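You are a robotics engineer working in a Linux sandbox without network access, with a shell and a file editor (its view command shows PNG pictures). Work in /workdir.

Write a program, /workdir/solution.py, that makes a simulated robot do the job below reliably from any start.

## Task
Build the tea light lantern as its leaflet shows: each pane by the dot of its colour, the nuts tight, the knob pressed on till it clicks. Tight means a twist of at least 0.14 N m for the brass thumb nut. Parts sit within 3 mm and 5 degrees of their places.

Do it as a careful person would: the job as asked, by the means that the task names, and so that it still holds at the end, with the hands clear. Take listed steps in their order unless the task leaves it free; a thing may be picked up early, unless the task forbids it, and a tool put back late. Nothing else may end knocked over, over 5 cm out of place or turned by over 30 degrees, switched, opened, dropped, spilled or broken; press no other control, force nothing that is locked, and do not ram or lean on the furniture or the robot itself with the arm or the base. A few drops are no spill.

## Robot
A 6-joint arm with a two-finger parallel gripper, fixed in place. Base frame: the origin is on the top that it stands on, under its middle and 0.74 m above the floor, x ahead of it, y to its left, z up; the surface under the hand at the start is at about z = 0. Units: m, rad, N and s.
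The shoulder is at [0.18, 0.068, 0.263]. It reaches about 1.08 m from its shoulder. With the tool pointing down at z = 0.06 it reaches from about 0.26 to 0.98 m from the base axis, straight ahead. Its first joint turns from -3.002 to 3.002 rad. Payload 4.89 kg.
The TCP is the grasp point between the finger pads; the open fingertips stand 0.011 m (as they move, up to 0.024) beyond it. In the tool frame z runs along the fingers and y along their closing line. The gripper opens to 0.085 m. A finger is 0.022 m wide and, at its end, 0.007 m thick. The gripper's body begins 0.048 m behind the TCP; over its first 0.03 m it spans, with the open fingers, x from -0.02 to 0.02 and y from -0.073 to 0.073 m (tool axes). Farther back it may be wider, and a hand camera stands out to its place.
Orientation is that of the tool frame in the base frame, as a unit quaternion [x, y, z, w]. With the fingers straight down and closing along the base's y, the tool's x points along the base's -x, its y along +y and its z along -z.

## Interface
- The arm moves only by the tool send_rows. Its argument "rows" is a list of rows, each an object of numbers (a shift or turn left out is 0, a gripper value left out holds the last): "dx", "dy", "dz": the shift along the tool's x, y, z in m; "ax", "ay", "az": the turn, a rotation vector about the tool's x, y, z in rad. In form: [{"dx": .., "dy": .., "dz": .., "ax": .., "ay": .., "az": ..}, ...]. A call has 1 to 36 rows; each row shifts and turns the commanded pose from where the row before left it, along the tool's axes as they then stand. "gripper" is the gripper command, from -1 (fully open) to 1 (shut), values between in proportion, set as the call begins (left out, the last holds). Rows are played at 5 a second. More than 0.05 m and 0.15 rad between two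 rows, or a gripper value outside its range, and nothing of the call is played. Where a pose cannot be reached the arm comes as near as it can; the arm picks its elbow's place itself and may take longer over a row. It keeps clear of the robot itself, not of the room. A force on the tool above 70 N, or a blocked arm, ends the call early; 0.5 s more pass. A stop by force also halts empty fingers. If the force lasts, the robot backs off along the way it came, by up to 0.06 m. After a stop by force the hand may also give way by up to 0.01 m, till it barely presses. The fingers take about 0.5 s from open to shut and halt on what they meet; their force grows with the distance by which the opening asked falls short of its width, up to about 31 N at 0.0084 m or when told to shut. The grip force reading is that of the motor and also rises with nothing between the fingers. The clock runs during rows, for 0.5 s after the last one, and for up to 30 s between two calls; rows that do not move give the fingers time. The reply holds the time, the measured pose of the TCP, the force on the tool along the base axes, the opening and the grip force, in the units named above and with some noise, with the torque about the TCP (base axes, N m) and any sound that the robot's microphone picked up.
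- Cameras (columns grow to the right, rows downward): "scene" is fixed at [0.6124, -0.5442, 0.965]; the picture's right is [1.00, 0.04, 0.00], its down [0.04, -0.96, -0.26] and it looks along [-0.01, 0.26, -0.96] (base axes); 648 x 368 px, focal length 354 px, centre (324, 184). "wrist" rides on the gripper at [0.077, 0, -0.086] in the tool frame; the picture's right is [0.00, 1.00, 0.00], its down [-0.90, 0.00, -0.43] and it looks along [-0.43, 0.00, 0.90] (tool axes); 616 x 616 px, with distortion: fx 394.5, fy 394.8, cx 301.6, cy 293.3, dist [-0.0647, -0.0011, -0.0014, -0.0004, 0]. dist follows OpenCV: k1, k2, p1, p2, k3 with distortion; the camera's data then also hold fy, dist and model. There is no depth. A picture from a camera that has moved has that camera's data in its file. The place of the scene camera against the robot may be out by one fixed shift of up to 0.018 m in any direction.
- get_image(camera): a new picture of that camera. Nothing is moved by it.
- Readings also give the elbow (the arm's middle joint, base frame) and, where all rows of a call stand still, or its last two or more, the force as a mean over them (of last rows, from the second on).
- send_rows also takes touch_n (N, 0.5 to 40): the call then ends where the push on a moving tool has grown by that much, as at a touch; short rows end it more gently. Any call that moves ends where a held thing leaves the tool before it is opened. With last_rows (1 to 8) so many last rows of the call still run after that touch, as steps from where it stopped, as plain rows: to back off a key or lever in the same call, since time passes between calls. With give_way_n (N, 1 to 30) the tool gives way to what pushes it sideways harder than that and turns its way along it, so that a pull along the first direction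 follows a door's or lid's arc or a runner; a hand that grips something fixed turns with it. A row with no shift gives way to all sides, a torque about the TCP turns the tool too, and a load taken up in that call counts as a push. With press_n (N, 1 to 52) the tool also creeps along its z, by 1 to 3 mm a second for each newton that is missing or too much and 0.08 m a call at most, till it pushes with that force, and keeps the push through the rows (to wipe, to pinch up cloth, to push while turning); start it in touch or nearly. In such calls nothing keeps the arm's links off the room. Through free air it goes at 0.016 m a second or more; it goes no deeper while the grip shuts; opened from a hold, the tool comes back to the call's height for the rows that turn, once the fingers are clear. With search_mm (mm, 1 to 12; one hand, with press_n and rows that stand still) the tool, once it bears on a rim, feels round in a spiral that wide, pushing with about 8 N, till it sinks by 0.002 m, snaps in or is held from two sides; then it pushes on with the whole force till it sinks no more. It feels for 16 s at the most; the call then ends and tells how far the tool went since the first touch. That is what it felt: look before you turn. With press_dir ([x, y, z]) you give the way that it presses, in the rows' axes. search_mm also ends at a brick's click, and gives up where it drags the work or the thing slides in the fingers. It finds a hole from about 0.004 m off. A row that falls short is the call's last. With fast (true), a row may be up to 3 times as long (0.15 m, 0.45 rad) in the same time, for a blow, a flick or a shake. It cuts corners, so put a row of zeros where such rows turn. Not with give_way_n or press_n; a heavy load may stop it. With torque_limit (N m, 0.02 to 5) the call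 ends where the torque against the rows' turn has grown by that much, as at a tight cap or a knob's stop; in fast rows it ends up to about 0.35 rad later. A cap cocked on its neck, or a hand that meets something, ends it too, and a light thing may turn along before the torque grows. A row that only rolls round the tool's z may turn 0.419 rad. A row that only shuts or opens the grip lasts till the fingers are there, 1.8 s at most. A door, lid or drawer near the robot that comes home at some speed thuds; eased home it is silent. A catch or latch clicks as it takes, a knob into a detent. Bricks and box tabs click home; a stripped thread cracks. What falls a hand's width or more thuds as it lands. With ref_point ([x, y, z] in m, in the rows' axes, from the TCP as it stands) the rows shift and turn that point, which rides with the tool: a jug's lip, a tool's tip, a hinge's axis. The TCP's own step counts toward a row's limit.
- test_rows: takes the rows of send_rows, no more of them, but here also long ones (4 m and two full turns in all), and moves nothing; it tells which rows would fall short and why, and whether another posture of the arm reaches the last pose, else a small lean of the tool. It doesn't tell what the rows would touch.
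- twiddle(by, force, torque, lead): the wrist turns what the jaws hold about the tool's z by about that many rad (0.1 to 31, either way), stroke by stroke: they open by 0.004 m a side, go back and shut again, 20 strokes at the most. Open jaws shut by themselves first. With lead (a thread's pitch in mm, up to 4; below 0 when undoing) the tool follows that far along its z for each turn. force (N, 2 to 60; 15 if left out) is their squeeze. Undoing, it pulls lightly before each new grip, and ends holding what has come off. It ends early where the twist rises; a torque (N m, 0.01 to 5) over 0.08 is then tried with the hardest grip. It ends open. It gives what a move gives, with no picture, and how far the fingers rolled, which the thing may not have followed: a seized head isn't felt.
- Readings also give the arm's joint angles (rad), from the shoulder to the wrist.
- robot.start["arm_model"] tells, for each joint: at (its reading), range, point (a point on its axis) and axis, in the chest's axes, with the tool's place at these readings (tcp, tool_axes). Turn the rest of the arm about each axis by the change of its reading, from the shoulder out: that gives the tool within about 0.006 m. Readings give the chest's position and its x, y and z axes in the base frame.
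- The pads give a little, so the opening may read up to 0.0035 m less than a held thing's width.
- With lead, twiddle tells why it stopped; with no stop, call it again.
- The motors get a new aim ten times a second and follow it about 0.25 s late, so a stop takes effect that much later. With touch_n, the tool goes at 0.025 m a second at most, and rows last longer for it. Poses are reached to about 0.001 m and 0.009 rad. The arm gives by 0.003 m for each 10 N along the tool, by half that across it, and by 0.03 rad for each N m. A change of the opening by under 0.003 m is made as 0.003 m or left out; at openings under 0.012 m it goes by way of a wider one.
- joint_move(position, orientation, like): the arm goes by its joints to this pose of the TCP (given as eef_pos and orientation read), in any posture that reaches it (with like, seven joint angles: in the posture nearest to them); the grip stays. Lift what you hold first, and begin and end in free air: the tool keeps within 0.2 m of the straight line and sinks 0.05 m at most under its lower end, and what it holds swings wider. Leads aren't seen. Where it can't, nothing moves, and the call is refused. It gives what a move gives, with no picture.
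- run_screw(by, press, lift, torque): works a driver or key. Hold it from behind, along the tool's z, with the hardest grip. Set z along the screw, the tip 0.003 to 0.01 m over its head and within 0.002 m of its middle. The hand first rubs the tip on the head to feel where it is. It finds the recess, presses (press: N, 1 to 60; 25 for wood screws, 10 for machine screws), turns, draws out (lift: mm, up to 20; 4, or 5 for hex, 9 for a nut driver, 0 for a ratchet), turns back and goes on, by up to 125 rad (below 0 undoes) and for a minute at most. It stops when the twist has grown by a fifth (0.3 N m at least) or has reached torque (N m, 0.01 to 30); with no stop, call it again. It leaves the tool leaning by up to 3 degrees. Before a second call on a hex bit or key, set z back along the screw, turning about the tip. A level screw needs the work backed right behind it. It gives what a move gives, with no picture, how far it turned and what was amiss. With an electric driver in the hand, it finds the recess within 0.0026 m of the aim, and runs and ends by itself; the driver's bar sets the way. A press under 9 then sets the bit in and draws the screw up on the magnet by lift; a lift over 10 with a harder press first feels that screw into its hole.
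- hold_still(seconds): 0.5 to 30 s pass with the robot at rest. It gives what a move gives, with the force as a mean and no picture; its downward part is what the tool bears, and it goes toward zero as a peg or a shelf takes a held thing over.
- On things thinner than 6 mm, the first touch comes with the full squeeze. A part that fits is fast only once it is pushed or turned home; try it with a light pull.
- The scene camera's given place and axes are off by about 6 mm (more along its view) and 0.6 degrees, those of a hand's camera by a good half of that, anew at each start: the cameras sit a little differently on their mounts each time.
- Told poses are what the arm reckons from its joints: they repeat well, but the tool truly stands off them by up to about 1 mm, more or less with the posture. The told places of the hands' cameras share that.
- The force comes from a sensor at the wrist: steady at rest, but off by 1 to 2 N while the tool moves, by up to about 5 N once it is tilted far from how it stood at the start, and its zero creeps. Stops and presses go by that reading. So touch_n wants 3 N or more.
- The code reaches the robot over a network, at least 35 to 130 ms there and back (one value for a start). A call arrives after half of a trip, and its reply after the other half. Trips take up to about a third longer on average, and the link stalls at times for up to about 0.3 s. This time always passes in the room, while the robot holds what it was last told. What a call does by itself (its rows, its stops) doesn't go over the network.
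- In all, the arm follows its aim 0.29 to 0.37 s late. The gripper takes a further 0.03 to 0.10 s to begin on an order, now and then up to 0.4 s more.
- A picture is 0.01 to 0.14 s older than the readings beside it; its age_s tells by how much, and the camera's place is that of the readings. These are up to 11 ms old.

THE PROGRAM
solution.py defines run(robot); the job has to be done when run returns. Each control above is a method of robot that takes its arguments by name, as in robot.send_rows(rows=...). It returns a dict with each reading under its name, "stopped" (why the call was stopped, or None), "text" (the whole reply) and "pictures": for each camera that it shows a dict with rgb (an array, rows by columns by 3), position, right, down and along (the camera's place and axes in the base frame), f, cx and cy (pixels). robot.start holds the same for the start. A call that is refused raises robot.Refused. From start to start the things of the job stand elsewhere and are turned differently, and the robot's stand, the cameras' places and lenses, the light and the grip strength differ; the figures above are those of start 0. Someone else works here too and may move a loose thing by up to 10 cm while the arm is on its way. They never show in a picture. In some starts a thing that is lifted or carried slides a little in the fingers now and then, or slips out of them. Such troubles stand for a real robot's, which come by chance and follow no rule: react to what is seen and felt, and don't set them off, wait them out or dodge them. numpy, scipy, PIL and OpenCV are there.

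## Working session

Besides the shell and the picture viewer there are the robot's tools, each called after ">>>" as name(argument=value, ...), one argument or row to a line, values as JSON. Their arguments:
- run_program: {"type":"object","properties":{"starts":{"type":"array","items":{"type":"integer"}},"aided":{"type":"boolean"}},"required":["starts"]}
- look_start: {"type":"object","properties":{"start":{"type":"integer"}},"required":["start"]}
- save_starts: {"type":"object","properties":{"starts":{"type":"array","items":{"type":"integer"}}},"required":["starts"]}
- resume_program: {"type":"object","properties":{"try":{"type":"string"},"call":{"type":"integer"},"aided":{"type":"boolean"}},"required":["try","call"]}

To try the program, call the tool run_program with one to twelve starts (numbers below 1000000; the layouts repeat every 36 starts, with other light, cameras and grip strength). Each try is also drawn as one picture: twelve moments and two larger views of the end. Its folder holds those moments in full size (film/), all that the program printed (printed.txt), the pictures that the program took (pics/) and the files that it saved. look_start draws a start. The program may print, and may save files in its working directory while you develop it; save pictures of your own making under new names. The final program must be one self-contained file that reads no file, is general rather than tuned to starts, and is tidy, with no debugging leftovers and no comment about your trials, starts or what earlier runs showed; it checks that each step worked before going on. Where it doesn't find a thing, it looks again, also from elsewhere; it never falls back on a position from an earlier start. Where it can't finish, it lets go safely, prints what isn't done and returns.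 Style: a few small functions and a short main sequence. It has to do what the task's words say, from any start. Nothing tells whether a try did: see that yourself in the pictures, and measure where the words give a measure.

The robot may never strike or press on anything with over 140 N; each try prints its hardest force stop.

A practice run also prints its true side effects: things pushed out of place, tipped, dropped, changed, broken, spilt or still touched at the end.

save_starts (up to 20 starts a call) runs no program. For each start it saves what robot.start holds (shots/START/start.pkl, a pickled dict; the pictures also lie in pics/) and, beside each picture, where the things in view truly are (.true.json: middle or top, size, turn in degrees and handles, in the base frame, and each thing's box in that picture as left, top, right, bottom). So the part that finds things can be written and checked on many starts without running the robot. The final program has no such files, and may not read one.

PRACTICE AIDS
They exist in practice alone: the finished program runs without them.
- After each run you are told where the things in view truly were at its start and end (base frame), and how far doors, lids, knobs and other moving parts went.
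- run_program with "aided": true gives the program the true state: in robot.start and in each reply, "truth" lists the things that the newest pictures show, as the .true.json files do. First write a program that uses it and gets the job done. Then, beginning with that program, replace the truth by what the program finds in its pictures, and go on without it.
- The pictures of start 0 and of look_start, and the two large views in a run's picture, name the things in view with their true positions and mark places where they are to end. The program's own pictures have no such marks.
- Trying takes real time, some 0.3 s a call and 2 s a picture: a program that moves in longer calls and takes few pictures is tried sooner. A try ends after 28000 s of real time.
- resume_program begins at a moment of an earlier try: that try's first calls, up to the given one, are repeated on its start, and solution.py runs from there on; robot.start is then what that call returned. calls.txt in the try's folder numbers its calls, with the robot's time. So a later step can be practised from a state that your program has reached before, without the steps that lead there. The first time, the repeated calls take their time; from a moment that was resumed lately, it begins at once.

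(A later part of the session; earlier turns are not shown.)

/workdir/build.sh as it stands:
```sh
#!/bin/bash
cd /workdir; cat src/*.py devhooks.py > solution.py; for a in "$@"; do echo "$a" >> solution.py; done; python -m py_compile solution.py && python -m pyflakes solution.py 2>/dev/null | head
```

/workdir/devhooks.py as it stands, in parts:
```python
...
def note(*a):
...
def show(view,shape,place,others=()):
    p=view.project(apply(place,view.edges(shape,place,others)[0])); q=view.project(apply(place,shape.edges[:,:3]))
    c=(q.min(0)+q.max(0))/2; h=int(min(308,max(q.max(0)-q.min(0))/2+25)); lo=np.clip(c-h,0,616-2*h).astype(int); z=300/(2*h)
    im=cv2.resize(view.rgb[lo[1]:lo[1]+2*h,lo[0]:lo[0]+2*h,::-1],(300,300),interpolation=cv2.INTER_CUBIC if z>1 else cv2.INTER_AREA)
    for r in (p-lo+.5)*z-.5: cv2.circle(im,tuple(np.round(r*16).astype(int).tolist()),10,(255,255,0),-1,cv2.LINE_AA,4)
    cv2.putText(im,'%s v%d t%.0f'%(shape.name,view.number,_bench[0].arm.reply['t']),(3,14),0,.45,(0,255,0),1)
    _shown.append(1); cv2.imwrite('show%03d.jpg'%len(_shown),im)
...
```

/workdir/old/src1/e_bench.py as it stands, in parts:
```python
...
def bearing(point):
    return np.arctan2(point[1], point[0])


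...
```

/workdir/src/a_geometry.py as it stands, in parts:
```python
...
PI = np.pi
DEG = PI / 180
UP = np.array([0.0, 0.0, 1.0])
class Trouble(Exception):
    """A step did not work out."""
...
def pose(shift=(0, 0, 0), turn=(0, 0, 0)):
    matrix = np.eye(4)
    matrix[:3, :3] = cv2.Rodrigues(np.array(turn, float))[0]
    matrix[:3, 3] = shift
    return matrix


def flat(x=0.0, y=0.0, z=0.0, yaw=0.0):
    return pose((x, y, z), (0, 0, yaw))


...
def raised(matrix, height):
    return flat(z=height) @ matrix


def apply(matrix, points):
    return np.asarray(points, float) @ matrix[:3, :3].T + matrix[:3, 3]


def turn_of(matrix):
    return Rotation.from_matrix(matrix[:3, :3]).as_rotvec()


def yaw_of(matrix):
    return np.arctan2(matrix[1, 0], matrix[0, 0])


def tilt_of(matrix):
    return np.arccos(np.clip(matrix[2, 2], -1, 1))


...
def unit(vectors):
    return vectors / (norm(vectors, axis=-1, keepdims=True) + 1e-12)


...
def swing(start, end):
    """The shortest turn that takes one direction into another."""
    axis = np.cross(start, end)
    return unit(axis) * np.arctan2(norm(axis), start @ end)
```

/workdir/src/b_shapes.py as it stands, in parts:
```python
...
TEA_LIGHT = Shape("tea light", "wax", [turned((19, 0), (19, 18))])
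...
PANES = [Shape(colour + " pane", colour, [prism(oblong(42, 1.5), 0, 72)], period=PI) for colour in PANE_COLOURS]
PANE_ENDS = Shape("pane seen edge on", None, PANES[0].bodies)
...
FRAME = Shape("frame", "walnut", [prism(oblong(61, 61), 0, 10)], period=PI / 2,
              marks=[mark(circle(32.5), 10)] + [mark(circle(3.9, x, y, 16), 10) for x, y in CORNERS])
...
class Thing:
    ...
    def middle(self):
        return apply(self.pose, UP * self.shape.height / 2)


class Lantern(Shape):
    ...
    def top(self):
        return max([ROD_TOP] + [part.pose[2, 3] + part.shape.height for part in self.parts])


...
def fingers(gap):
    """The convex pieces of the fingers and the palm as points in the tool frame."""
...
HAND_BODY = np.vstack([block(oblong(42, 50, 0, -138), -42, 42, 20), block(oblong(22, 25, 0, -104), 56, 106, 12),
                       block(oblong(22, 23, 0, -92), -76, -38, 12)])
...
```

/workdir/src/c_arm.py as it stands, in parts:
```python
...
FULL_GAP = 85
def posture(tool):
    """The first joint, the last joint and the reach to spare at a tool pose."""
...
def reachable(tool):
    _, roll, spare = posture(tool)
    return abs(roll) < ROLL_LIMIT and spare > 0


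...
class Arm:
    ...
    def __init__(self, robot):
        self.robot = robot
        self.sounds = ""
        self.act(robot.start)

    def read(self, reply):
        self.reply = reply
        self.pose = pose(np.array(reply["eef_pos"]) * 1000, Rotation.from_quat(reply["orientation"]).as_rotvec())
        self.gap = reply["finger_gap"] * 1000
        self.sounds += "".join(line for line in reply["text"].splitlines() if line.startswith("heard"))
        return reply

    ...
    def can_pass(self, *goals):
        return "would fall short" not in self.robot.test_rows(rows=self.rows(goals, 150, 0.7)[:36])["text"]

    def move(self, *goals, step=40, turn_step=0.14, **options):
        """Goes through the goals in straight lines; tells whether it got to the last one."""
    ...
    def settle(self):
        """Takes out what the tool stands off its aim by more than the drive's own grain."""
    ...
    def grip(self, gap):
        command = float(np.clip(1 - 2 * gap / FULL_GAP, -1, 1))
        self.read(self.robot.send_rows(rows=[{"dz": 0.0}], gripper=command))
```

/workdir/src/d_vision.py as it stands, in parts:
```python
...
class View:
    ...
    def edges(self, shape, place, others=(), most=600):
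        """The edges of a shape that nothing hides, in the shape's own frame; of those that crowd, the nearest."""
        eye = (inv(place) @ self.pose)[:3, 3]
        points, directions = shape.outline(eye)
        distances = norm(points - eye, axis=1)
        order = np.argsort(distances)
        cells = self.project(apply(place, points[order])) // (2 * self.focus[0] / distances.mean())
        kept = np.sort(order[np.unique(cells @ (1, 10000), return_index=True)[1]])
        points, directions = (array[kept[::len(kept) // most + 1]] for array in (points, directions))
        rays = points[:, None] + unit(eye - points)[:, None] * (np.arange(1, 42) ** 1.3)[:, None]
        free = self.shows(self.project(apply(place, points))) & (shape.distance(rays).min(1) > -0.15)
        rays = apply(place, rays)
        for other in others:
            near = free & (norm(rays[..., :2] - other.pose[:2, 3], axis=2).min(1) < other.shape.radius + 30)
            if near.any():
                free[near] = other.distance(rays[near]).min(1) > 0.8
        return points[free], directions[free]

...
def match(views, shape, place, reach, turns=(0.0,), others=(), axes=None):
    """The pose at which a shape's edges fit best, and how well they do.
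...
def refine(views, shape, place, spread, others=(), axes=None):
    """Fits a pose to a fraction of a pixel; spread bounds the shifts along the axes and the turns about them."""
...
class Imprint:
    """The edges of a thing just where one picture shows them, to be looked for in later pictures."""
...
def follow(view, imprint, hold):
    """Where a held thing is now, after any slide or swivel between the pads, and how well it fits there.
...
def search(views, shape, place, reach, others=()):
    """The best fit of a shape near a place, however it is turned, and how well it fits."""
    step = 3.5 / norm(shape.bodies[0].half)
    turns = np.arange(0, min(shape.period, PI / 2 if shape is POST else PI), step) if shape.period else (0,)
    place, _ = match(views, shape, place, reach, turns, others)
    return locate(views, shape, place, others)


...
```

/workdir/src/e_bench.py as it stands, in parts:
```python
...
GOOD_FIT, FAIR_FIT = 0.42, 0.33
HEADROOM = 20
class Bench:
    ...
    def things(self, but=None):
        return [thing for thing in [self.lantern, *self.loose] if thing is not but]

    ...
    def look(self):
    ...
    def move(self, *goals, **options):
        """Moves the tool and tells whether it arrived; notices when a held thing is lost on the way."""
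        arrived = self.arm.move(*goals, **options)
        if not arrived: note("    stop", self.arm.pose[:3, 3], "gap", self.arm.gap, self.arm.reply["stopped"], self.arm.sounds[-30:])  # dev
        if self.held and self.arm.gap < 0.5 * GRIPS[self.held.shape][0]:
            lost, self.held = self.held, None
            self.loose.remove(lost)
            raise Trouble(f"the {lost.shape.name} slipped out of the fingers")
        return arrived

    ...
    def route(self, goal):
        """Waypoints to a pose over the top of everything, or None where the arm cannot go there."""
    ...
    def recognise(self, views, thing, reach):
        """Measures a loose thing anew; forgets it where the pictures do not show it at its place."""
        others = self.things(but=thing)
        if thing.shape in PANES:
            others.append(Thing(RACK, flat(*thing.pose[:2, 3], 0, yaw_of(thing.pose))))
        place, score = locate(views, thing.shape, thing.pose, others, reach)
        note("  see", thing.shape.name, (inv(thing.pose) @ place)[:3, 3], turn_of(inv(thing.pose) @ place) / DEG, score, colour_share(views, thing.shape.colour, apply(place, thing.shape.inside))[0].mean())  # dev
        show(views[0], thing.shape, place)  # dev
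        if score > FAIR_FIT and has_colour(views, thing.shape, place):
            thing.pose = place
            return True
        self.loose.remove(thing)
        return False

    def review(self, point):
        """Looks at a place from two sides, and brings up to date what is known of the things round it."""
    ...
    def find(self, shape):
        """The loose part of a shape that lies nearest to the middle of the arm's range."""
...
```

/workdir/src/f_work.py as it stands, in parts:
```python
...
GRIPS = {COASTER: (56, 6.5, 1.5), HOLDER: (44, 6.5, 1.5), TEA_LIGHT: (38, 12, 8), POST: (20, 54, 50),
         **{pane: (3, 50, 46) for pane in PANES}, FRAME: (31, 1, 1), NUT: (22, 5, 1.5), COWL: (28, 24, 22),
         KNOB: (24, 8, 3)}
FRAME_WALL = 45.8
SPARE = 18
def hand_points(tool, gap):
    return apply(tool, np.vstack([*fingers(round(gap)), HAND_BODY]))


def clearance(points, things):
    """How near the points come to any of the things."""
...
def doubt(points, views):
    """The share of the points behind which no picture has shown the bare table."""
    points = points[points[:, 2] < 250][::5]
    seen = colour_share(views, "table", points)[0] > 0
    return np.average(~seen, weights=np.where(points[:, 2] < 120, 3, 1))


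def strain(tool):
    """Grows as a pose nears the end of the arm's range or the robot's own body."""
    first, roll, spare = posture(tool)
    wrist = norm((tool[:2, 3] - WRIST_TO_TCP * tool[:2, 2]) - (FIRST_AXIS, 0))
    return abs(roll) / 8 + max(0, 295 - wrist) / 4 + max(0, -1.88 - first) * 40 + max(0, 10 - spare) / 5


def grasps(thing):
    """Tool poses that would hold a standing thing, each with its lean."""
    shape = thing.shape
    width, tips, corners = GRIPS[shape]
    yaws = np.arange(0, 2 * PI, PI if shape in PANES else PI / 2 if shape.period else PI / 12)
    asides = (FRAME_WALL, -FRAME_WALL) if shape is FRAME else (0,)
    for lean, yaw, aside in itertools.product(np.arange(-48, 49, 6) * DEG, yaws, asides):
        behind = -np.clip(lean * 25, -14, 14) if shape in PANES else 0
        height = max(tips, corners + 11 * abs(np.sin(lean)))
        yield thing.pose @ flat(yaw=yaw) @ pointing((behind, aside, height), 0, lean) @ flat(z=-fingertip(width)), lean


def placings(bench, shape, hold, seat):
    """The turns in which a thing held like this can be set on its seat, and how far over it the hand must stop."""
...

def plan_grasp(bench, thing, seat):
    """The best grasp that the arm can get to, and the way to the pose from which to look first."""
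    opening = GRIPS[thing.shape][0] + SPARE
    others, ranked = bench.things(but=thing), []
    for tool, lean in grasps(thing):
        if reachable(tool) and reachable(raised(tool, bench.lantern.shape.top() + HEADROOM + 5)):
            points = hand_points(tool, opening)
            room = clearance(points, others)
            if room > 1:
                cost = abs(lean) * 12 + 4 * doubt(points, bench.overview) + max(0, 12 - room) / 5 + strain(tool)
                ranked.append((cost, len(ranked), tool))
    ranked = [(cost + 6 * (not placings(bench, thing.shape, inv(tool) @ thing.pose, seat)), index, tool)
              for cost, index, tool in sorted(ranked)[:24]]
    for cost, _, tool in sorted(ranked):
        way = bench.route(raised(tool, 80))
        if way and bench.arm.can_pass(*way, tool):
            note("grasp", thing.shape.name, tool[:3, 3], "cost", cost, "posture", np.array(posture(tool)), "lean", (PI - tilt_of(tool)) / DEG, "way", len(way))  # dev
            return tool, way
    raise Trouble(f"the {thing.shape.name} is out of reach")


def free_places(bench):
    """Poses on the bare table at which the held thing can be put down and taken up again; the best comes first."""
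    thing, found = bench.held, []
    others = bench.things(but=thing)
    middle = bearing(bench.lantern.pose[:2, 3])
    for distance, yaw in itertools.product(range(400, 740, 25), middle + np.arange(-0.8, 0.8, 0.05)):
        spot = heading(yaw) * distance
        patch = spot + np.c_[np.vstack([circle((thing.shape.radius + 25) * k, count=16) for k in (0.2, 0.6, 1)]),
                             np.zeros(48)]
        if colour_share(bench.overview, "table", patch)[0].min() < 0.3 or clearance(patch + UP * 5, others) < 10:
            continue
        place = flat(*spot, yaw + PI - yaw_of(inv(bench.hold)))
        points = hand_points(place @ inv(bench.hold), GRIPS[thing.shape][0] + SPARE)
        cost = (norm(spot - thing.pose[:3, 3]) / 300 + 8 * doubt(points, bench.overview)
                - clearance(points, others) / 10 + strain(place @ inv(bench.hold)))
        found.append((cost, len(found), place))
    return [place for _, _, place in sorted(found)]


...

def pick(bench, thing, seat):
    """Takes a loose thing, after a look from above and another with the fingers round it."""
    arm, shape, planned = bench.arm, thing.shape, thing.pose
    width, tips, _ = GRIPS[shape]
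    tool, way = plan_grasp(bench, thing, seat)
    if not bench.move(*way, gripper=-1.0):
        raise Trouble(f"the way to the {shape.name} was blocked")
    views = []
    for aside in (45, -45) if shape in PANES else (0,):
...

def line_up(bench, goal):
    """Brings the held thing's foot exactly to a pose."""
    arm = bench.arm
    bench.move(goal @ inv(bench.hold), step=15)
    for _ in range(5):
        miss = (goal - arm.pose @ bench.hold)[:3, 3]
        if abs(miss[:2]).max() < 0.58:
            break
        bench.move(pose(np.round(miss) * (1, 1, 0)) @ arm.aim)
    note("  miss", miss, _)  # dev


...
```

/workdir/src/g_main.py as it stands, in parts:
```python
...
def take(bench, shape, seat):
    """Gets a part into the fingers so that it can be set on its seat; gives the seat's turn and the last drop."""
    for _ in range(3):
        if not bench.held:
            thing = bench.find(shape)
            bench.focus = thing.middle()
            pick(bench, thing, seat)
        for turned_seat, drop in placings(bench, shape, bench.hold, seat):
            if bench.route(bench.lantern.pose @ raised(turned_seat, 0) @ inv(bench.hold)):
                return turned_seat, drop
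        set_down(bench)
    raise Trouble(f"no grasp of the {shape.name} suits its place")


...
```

```bash
cd /workdir; python - <<'E'
def sub(p,a,b,n=1):
    s=open(p).read(); assert s.count(a)>=1,(p,a); open(p,'w').write(s.replace(a,b) if n==0 else s.replace(a,b,n))
p='src/f_work.py'; s=open(p).read()
i=s.index('def plan_grasp'); j=s.index('def free_places')
s=s[:i]+'''def sight_line(bench, tool, thing):
    """Points on the way from the camera to a thing."""
    return np.linspace((tool @ bench.seat)[:3, 3], thing.middle(), 16)


def plan_grasp(bench, thing, seat):
    """The best grasp that the arm can get to, and the way to the pose from which to look first."""
    opening = GRIPS[thing.shape][0] + SPARE
    others, ranked = bench.things(but=thing), []
    for tool, lean in grasps(thing):
        if reachable(tool) and reachable(raised(tool, bench.lantern.shape.top() + HEADROOM + 5)):
            points = hand_points(tool, opening)
            room = min(clearance(points, others), clearance(apply(tool, HAND_BODY), others) - 6)
            if room > 1 and points[:, 2].min() > 0.5:
                hidden = sum(max(0, 10 - clearance(sight_line(bench, raised(tool, z), thing), others)) for z in (0, 80))
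                cost = (abs(lean) * 12 + 4 * doubt(points, bench.overview) + max(0, 12 - room) / 5 + strain(tool)
                        + hidden / 8 * (thing.shape not in PANES))
                ranked.append((cost, len(ranked), tool))
    ranked = [(cost + 6 * (rank >= 24 or not placings(bench, thing.shape, inv(tool) @ thing.pose, seat)), rank, tool)
              for rank, (cost, _, tool) in enumerate(sorted(ranked)[:120])]
    for cost, _, tool in sorted(ranked):
        way = bench.route(raised(tool, 80))
        if way and bench.arm.can_pass(*way, tool):
            note("grasp", thing.shape.name, tool[:3, 3], "cost", cost, "rank", _, "posture", np.array(posture(tool)), "lean", (PI - tilt_of(tool)) / DEG, "way", len(way))  # dev
            return tool, way
    raise Trouble(f"the {thing.shape.name} is out of reach")


'''+s[j:]
i=s.index('def pick('); j=s.index('def line_up')
s=s[:i]+'''def approach(bench, thing, seat):
    """Goes over a loose thing and measures it from there; gives the tool pose for the grasp."""
    shape, planned = thing.shape, thing.pose
    tool, way = plan_grasp(bench, thing, seat)
    if not bench.move(*way, gripper=-1.0):
        raise Trouble(f"the way to the {shape.name} was blocked")
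    views = []
    for aside in (45, -45) if shape in PANES else (0,):
        if aside:
            bench.move(way[-1] @ flat(y=aside, z=-15))
        views.append(bench.look())
    if not bench.recognise(views, thing, 8):
        raise Trouble(f"the {shape.name} has gone from its place")
    if abs(yaw_of(inv(planned) @ thing.pose)) > 0.3:
        return approach(bench, thing, seat)
    return thing.pose @ inv(planned) @ tool


def pick(bench, thing, seat):
    """Takes a loose thing, after a last look with the fingers round it, and lifts it."""
    arm, shape = bench.arm, thing.shape
    width, tips, _ = GRIPS[shape]
    tool = approach(bench, thing, seat)
    arm.grip(width + SPARE)
    bench.move(raised(tool, 80))
    arrived = bench.move(raised(tool, shape.height - tips + 8), step=5, touch_n=6)
    arm.settle()
    if not (arrived and bench.move(tool, step=4, touch_n=6)):
        raise Trouble(f"the fingers met something beside the {shape.name}")
    arm.settle()
    if shape not in PANES:
        before = thing.pose
        if not bench.recognise([bench.look()], thing, 5) or norm((thing.pose - before)[:3, 3]) > 3:
            raise Trouble(f"the {shape.name} has gone from its place")
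    arm.grip(width - (2 if shape is TEA_LIGHT else 5))
    note("  closed", width, arm.asked, arm.gap, arm.reply["grasp_force"])  # dev
    if arm.empty() or arm.gap > width + 2:
        arm.grip(width + SPARE)
        raise Trouble(f"the fingers did not close on the {shape.name}")
    take_hold(bench, thing)
    bench.move(raised(arm.aim, 25), step=8)


def take_hold(bench, thing):
    """Measures how the fingers have closed on a thing."""
    view, shape = bench.look(), thing.shape
    place = view.tool @ squared(shape, inv(view.tool) @ thing.pose)
    if shape not in PANES:
        along_pads = flat(*place[:3, 3], bearing(view.tool[:3, 1]) + PI / 2)
        place = refine([view], shape, place, (2, 0, 0, 0, 0, 0), bench.things(but=thing), along_pads)
    note("  hold moved", view.tool[:3, :3].T @ (place - thing.pose)[:3, 3], turn_of(inv(thing.pose) @ place) / DEG, match([view], shape, place, 0)[1])  # dev
    bench.held, bench.hold, bench.origin = thing, inv(view.tool) @ place, place
    bench.imprint = PANE_ENDS if shape in PANES else Imprint(view, shape, place)


def squared(shape, hold):
    """A hold as the shut pads enforce it: midway between them, with its faces flat on them."""
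    closing = np.round(hold[1, :3]) if shape.period else unit(hold[1, :3] * (1, 1, 0))
    pads = flat(z=12)
    hold = pads @ pose(turn=swing(hold[:3, :3] @ closing, np.array([0, 1.0, 0]))) @ inv(pads) @ hold
    hold[1, 3] = np.sign(hold[1, 3]) * FRAME_WALL * (shape is FRAME)
    return hold


def check_hold(bench, view):
    """Notices where the held thing has slid in the fingers."""
    hold, score = follow(view, bench.imprint, bench.hold)
    slide = view.tool[:3, :3] @ (hold - bench.hold)[:3, 3]
    note("  hold", (hold - bench.hold)[:3, 3], turn_of(hold @ inv(bench.hold)) / DEG, score, "gap", bench.arm.gap)  # dev
    show(view, bench.held.shape, view.tool @ hold)  # dev
    if score > GOOD_FIT and (norm(slide[:2]) > 1.3 or abs(slide[2]) > 2):
        note("  SLID")  # dev
        bench.hold = hold
    bench.held.pose = view.tool @ bench.hold


'''+s[j:]
s=s.replace('np.arange(-48, 49, 6)','np.arange(-54, 55, 6)')
open(p,'w').write(s)
sub('src/c_arm.py','''        self.sounds = ""
''','''        self.sounds, self.asked = "", FULL_GAP
''')
sub('src/c_arm.py','''        command = float(np.clip(1 - 2 * gap / FULL_GAP, -1, 1))
        self.read(self.robot.send_rows(rows=[{"dz": 0.0}], gripper=command))
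''','''        self.asked = float(np.clip(gap, 0, FULL_GAP))
        self.read(self.robot.send_rows(rows=[{"dz": 0.0}], gripper=1 - 2 * self.asked / FULL_GAP))

    def empty(self):
        """Whether nothing keeps the fingers from the opening asked."""
        return self.gap < self.asked + 0.25
''')
sub('src/e_bench.py','''        if self.held and self.arm.gap < 0.5 * GRIPS[self.held.shape][0]:
            lost, self.held = self.held, None
            self.loose.remove(lost)
''','''        if self.held and (self.arm.empty() or "left the tool" in (self.arm.reply["stopped"] or "")):
            lost, self.held = self.held, None
            self.loose.remove(lost)
            note("SLIP", lost.shape.name, "at", (self.arm.pose @ self.hold - self.origin)[:3, 3], self.arm.asked, self.arm.gap, self.arm.reply["grasp_force"])  # dev
''')
sub('src/e_bench.py','''            thing.pose = place
            return True''','''            thing.pose = flat(*apply(place, 7 * UP)[:2], place[2, 3], yaw_of(place))
            return True''')
sub('src/g_main.py','''            thing = bench.find(shape)
            bench.focus = thing.middle()
            pick(bench, thing, seat)''','''            pick(bench, bench.find(shape), seat)''')
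sub('src/g_main.py','''            if not bench.held:
                bench.review(bench.arm.pose[:3, 3])''','''            if not bench.held:
                point = bench.arm.pose[:3, 3]
                bench.move(raised(bench.arm.aim, 70))
                bench.arm.grip(FULL_GAP)
                bench.review(point)''')
sub('src/d_vision.py','norm(shape.bodies[0].half)','shape.radius',0)
E
grep -n "arm.grip(0)" src/*; grep -h "closed gap" runs/016*/log.txt | awk '{print $4}' | sort -n | uniq -c | tr '\n' ' '; ./build.sh "DEV_BY=20"; grep -h -A12 "left the tool" runs/016_start2/calls.txt | head -30
```

```text
src/f_work.py:287:    arm.grip(0)
      4 2.90       1 3.20      12 20.00       1 20.40       1 21.60       1 30.00       1 34.80       2 37.60       1 43.60       1 43.90       2 44.40       1 55.30       1 55.60       1 56.00       1 56.10 
```

>>> run_program(
  starts=[0,15],
  aided=true,
)

```text
start 0: the program ran to its end; ended at 1638 s after 775 calls; force stops 0; side effects: none; picture: runs/019_start0/film.png
truly, at the start (base frame, m): slate lantern base middle [0.609, -0.309, 0.056], turned 137.0 degrees; cork coaster middle [0.335, -0.056, 0.007], turned 75.0 degrees; tea light holder middle [0.534, -0.153, 0.007], turned 152.0 degrees; white tea light middle [0.633, -0.145, 0.014], turned -136.0 degrees; grooved post middle [0.375, -0.122, 0.039], turned 179.0 degrees; grooved post middle [0.37, -0.192, 0.039], turned -74.0 degrees; grooved post middle [0.342, -0.241, 0.039], turned -51.0 degrees; grooved post middle [0.427, -0.25, 0.039], turned -60.0 degrees; red pane middle [0.805, -0.458, 0.042], turned -35.0 degrees; yellow pane middle [0.758, -0.527, 0.042], turned -35.0 degrees; green pane middle [0.828, -0.425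, 0.042], turned -35.0 degrees; blue pane middle [0.781, -0.494, 0.042], turned -35.0 degrees; top frame middle [0.504, -0.021, 0.017], turned -54.0 degrees; copper vent cowl middle [0.415, -0.372, 0.025], turned -25.0 degrees; brass thumb nut middle [0.539, -0.484, 0.009], turned 177.0 degrees; brass thumb nut middle [0.58, -0.45, 0.009], turned -155.0 degrees
truly, at the end (base frame, m): slate lantern base middle [0.608, -0.305, 0.056], turned 136.0 degrees; grooved post middle [0.608, -0.373, 0.056], turned -134.0 degrees; top frame middle [0.608, -0.305, 0.1], turned -45.0 degrees; copper vent cowl middle [0.608, -0.305, 0.123], turned -10.0 degrees; brass thumb nut middle [0.607, -0.237, 0.114], turned -143.0 degrees; brass thumb nut middle [0.609, -0.373, 0.114], turned -147.0 degrees; brass thumb nut middle [0.54, -0.306, 0.114], turned -175.0 degrees; brass thumb nut middle [0.676, -0.304, 0.114], turned -118.0 degrees; wooden knob middle [0.608, -0.305, 0.153], turned -42.0 degrees; pane rack middle [0.793, -0.476, 0.01], turned -34.0 degrees; lantern leaflet middle [0.744, 0.011, 0.133], turned -43.0 degrees; frame rest middle [0.504, -0.021, 0.006], turned -54.0 degrees
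The lantern is built.

start 15: the program ran to its end; ended at 1054 s after 818 calls; force stops 0; side effects: none; picture: runs/019_start15/film.png
truly, at the start (base frame, m): slate lantern base middle [0.771, -0.32, 0.056], turned 39.0 degrees; cork coaster middle [0.596, -0.46, 0.007], turned -16.0 degrees; tea light holder middle [0.602, -0.273, 0.007], turned -83.0 degrees; white tea light middle [0.637, -0.176, 0.014], turned 35.0 degrees; grooved post middle [0.398, -0.276, 0.039], turned 44.0 degrees; grooved post middle [0.397, -0.095, 0.039], turned -91.0 degrees; grooved post middle [0.564, -0.131, 0.039], turned 130.0 degrees; grooved post middle [0.45, -0.284, 0.039], turned 157.0 degrees; red pane middle [0.987, -0.41, 0.042], turned -54.0 degrees; yellow pane middle [0.919, -0.459, 0.042], turned -54.0 degrees; green pane middle [1.019, -0.387, 0.042], turned -54.0 degrees; blue pane middle [0.951, -0.436, 0.042], turned -54.0 degrees; top frame middle [0.602, -0.026, 0.017], turned -42.0 degrees; copper vent cowl middle [0.528, -0.378, 0.025], turned -156.0 degrees; brass thumb nut middle [0.674, -0.496, 0.009], turned -143.0 degrees; brass thumb nut middle [0.754, -0.501, 0.009], turned 103.0 degrees
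truly, at the end (base frame, m): slate lantern base middle [0.763, -0.359, 0.056], turned 24.0 degrees; cork coaster middle [0.763, -0.358, 0.023], turned -52.0 degrees; tea light holder middle [0.763, -0.357, 0.032], turned -118.0 degrees; white tea light middle [0.763, -0.357, 0.042], turned -11.0 degrees; grooved post middle [0.739, -0.423, 0.056], turned -156.0 degrees; grooved post middle [0.826, -0.383, 0.056], turned -67.0 degrees; grooved post middle [0.7, -0.334, 0.056], turned 114.0 degrees; red pane middle [0.783, -0.402, 0.057], turned 24.0 degrees; yellow pane middle [0.807, -0.339, 0.057], turned -66.0 degrees; green pane middle [1.008, -0.394, 0.042], turned -55.0 degrees; blue pane middle [0.938, -0.444, 0.042], turned -55.0 degrees; top frame middle [0.602, -0.026, 0.017], turned -42.0 degrees; copper vent cowl middle [0.528, -0.378, 0.025], turned -156.0 degrees; brass thumb nut middle [0.674, -0.496, 0.009], turned -143.0 degrees; brass thumb nut middle [0.754, -0.501, 0.009], turned 103.0 degrees; brass thumb nut middle [0.809, -0.485, 0.009], turned -145.0 degrees
Not done: the lantern had been moved.
```

View /workdir/runs/019_start0/film.png

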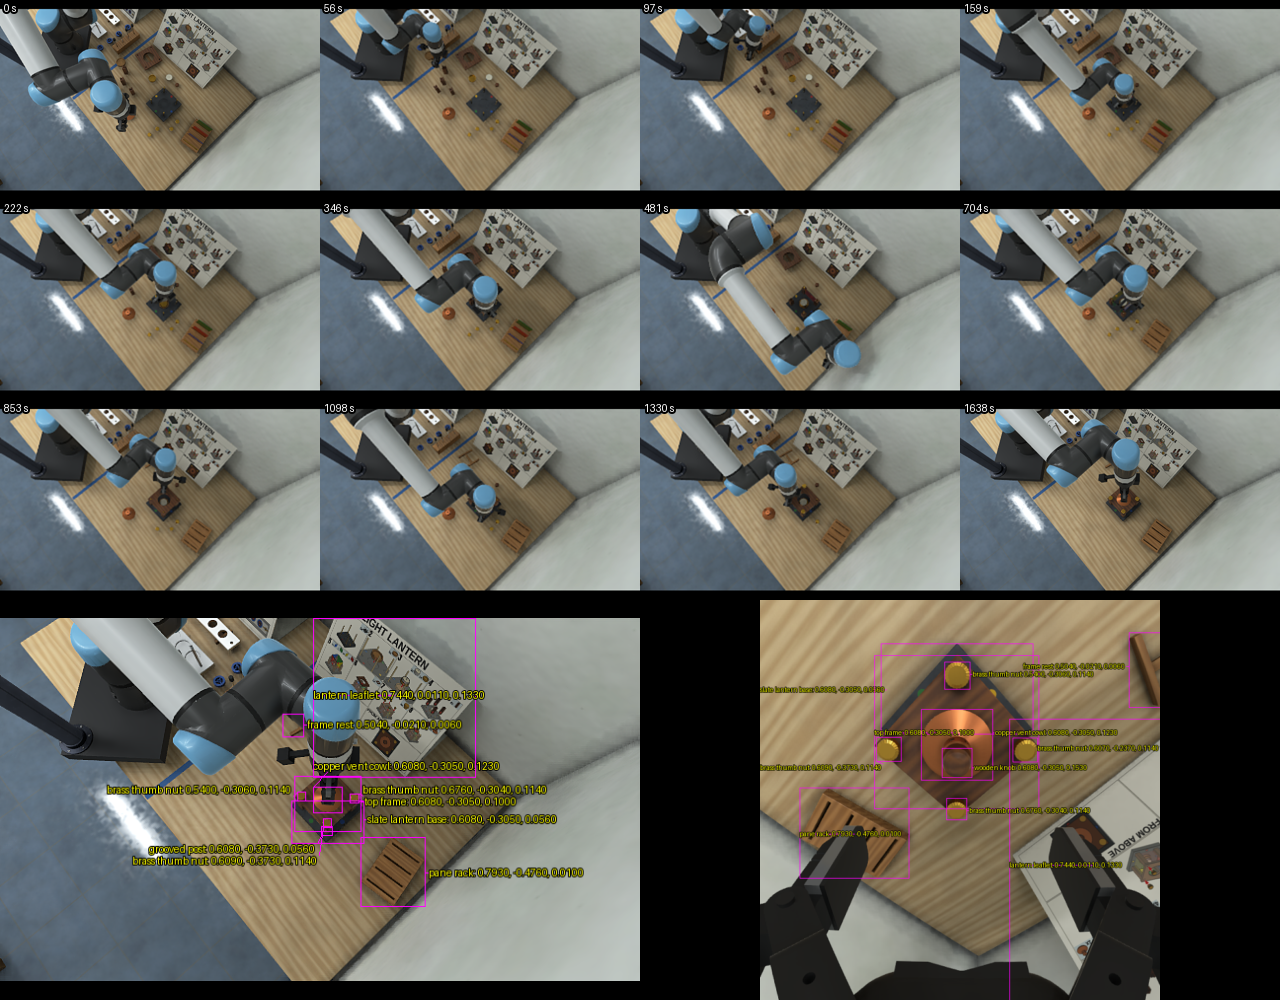

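```bash
cd /workdir; ls runs/019_start0 | grep -v -E "^(view|show|cp_)"; grep -E "TROUBLE|SLID|SLIP|closed|left|CHECK|twiddle|press|set down" runs/019_start0/log.txt | cut -c1-150; echo; tail -n 75 runs/019_start15/log.txt | cut -c1-170
```

```text
calls.txt
film
film.png
log.txt
pics
printed.txt
solution.py
  40 CHECKPOINT 0 real 37.07
  58 TROUBLE the coaster has gone from its place
  79 TROUBLE the fingers met something beside the coaster
  98 TROUBLE the fingers met something beside the coaster
 120   closed 56 51.00 55.80 17.80
 125 set down coaster [242.5 -318.1 0.00]
 148   closed 56 51.00 55.40 17.60
 169   left True [-0.80 0.49 0.00] 0.63
 169 CHECKPOINT 1 real 149.45
 183   closed 44 39.00 43.70 18.00
 204   left True [-0.65 -0.16 0.00] 0.56
 204 CHECKPOINT 2 real 182.81
 218   closed 38 36.00 37.40 3.90
 239   left True [0.00 0.00 0.00] 0.61
 239 CHECKPOINT 3 real 217.36
 252   closed 20 15.00 19.90 18.00
 279   left True [0.00 0.00 0.00] 0.61
 279 CHECKPOINT 4 real 259.02
 295   closed 20 15.00 19.90 18.40
 322   left True [-0.00 0.00 0.00] 0.54
 322 CHECKPOINT 5 real 307.97
 339   closed 20 15.00 19.90 18.80
 366   left True [0.48 0.46 0.00] 0.62
 366 CHECKPOINT 6 real 358.83
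 381   closed 20 15.00 19.90 18.70
 416   left True [-0.46 0.48 0.00] 0.62
 416 CHECKPOINT 7 real 441.60
 434   closed 3 0.00 2.70 26.00
 473   left True [1.89 -0.04 0.00] 0.62
 473 CHECKPOINT 8 real 511.67
 489   closed 3 0.00 2.70 25.90
 498   SLID
 560   SLID
 613   SLID
 640   left True [-0.47 -0.47 0.00] 0.67
 640 CHECKPOINT 9 real 830.98
 657   closed 3 0.00 2.70 26.20
 680   left True [-1.89 0.01 0.00] 0.62
 680 CHECKPOINT 10 real 878.54
 699   closed 3 0.00 2.70 25.60
 724   left True [1.41 -0.48 0.00] 0.64
 724 CHECKPOINT 11 real 929.72
 742   closed 31 26.00 30.00 17.20
 762   left True [0.00 -0.00 0.00] 0.60
 762 CHECKPOINT 12 real 969.49
 778   closed 22 17.00 21.80 18.20
 853   twiddle 18.15 108.06 None 
 913   twiddle 33.86 104.96 None 
 946   twiddle 37.87 103.86 the twist at the wrist rose to the torque asked for 
 950   left True [-0.93 1.89 0.00] 0.50
 950 CHECKPOINT 13 real 1438.38
 965   closed 22 17.00 21.80 17.30
1038   twiddle 18.33 108.45 None 
1098   twiddle 34.03 104.75 None 
1138   twiddle 37.52 103.83 the twist at the wrist rose to the torque asked for 
1142   left True [-1.28 0.37 0.00] 0.45
1142 CHECKPOINT 14 real 1788.04
1158   closed 22 17.00 21.80 18.30
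1236   twiddle 18.33 107.17 None 
1297   twiddle 34.03 104.27 None 
1330   twiddle 37.96 103.16 the twist at the wrist rose to the torque asked for 
1334   left True [-2.00 -0.65 0.00] 0.50
1334 CHECKPOINT 15 real 2134.42
1348   closed 22 17.00 21.10 17.70
1354 set down nut [508.5 -443.9 0.00]
1377   closed 22 17.00 21.80 16.90
1454   twiddle 18.15 108.53 None 
1514   twiddle 33.86 105.52 None 
1548   twiddle 37.87 105.23 the twist at the wrist rose to the torque asked for 
1552   left True [-1.42 1.41 0.00] 0.50
1552 CHECKPOINT 16 real 2533.15
1567   closed 28 23.00 27.70 17.80
1585   left True [0.64 -0.18 0.00] 0.58
1585 CHECKPOINT 17 real 2564.01
1600   closed 24 19.00 24.20 17.80
1631   press 12 -0.67 (0.50 0.40 11.00) 
1634   press 22 -1.97 (-4.30 3.70 22.50) heard: snap
1636   left True [-0.67 0.01 0.00] 0.33
1636 CHECKPOINT 18 real 2631.95

 928   SLID
 928   lantern [0.47 0.13 0.00] -0.06 0.30
 932     v108 truth-est (tool axes) [-24.8 -0.54 -13.7] tilt 36
 932 base [336.5 -544.6] 0.08
 934     v109 truth-est (tool axes) [-24.2 -0.13 -14.4] tilt 36
 934 base [756.1 -346.7] 0.25
 934 base [711.5 254.0] 0.04
 938     v110 truth-est (tool axes) [-24.3 -0.17 -13.7] tilt 36
 938 base [751.8 -365.4] 0.31
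 938 base [183.7 -718.4] 0.05
 944     v111 truth-est (tool axes) [-24.9 0.08 -13.6] tilt 36
 944 base [969.1 60.6] 0.08
 944 base [502.6 744.7] 0.11
 950     v112 truth-est (tool axes) [-24.6 -0.30 -14.2] tilt 36
 950 base [-226.4 -705.3] 0.08
 950 base [269.4 -541.4] 0.06
 958     v113 truth-est (tool axes) [-24.5 -0.60 -14.3] tilt 36
 958 base [16.2 1010.7] 0.06
 958 base [746.3 583.3] 0.13
 961     v114 truth-est (tool axes) [-24.3 -0.51 -13.7] tilt 36
 961 base [-558.6 751.2] 0.02
 961 base [10.6 618.8] 0.19
 961 TROUBLE the base was not found
 961   seat [0.00 48.0 20.5] 180.00 drop 0
 970     v115 truth-est (tool axes) [-24.7 -0.37 -14.5] tilt 9
 970   hold [13.5 0.05 4.83] [-0.01 4.53 -0.01] 0.51 gap 2.90
 970   SLID
 970   lantern [1.91 -0.43 0.00] 1.18 0.26
 973     v116 truth-est (tool axes) [-36.1 -0.55 -20.4] tilt 36
 973 base [346.0 -587.4] 0.15
 976     v117 truth-est (tool axes) [-36.1 -0.24 -21.3] tilt 36
 980     v118 truth-est (tool axes) [-36.3 -0.79 -21.3] tilt 51
 980 base [763.1 -358.3] 0.53
 980 TROUBLE the lantern had been moved
 980   seat [0.00 48.0 20.5] 180.00 drop 0
 984     v119 truth-est (tool axes) [-35.9 -0.62 -20.5] tilt 13
 984   hold [14.0 0.00 2.63] [-0.00 5.22 -0.00] 0.52 gap 2.90
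 984   SLID
 984   lantern [-0.66 0.63 0.00] -0.00 0.28
 987     v120 truth-est (tool axes) [-47.1 -0.28 -26.3] tilt 36
 987 base [359.2 -569.4] 0.13
 990     v121 truth-est (tool axes) [-48.3 -0.79 -26.6] tilt 36
 990 base [753.6 -346.6] 0.29
 990 base [739.1 257.2] 0.08
 994     v122 truth-est (tool axes) [-47.6 0.15 -26.4] tilt 36
 994 base [194.1 -772.7] 0.02
 994 base [751.4 -365.8] 0.31
 999     v123 truth-est (tool axes) [-48.3 -0.38 -26.2] tilt 36
 999 base [986.1 93.8] 0.13
 999 base [499.7 794.7] 0.06
1005     v124 truth-est (tool axes) [-48.0 -0.10 -26.4] tilt 36
1005 base [-193.9 -722.3] 0.04
1005 base [295.1 -567.5] 0.07
1013     v125 truth-est (tool axes) [-47.7 -0.61 -26.0] tilt 36
1013 base [15.8 1008.9] 0.11
1013 base [727.5 578.3] 0.13
1017     v126 truth-est (tool axes) [-48.0 -0.31 -26.7] tilt 36
1017 base [-587.9 702.5] 0.15
1017 base [11.9 620.2] 0.21
1017 TROUBLE the base was not found
1017   seat [0.00 48.0 20.5] 180.00 drop 0
1026     v127 truth-est (tool axes) [-47.9 -0.70 -26.0] tilt 18
1026   hold [-8.06 0.00 18.7] [0.01 -10.6 0.00] 0.45 gap 2.90
1026   SLID
1026   lantern [-0.10 -0.10 0.00] 0.67 0.10
1029     v128 truth-est (tool axes) [-44.2 -0.19 -39.5] tilt 36
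1029 base [334.7 -555.4] 0.12
1032     v129 truth-est (tool axes) [-43.8 0.05 -39.7] tilt 36
1036     v130 truth-est (tool axes) [-44.7 -0.66 -40.0] tilt 51
1036 base [763.0 -358.5] 0.56
1036 TROUBLE the lantern had been moved
1040 set down green pane [1006.3 -395.0 6.00]
1044   miss [0.00 0.51 -0.41] 3
1045   lower 12.00 True foot [206.3 -133.5 11.6] [0.90 -0.70 0.00]
1049   lower -2.00 True foot [206.2 -133.1 -2.19] [1.80 -0.70 -0.40]
```

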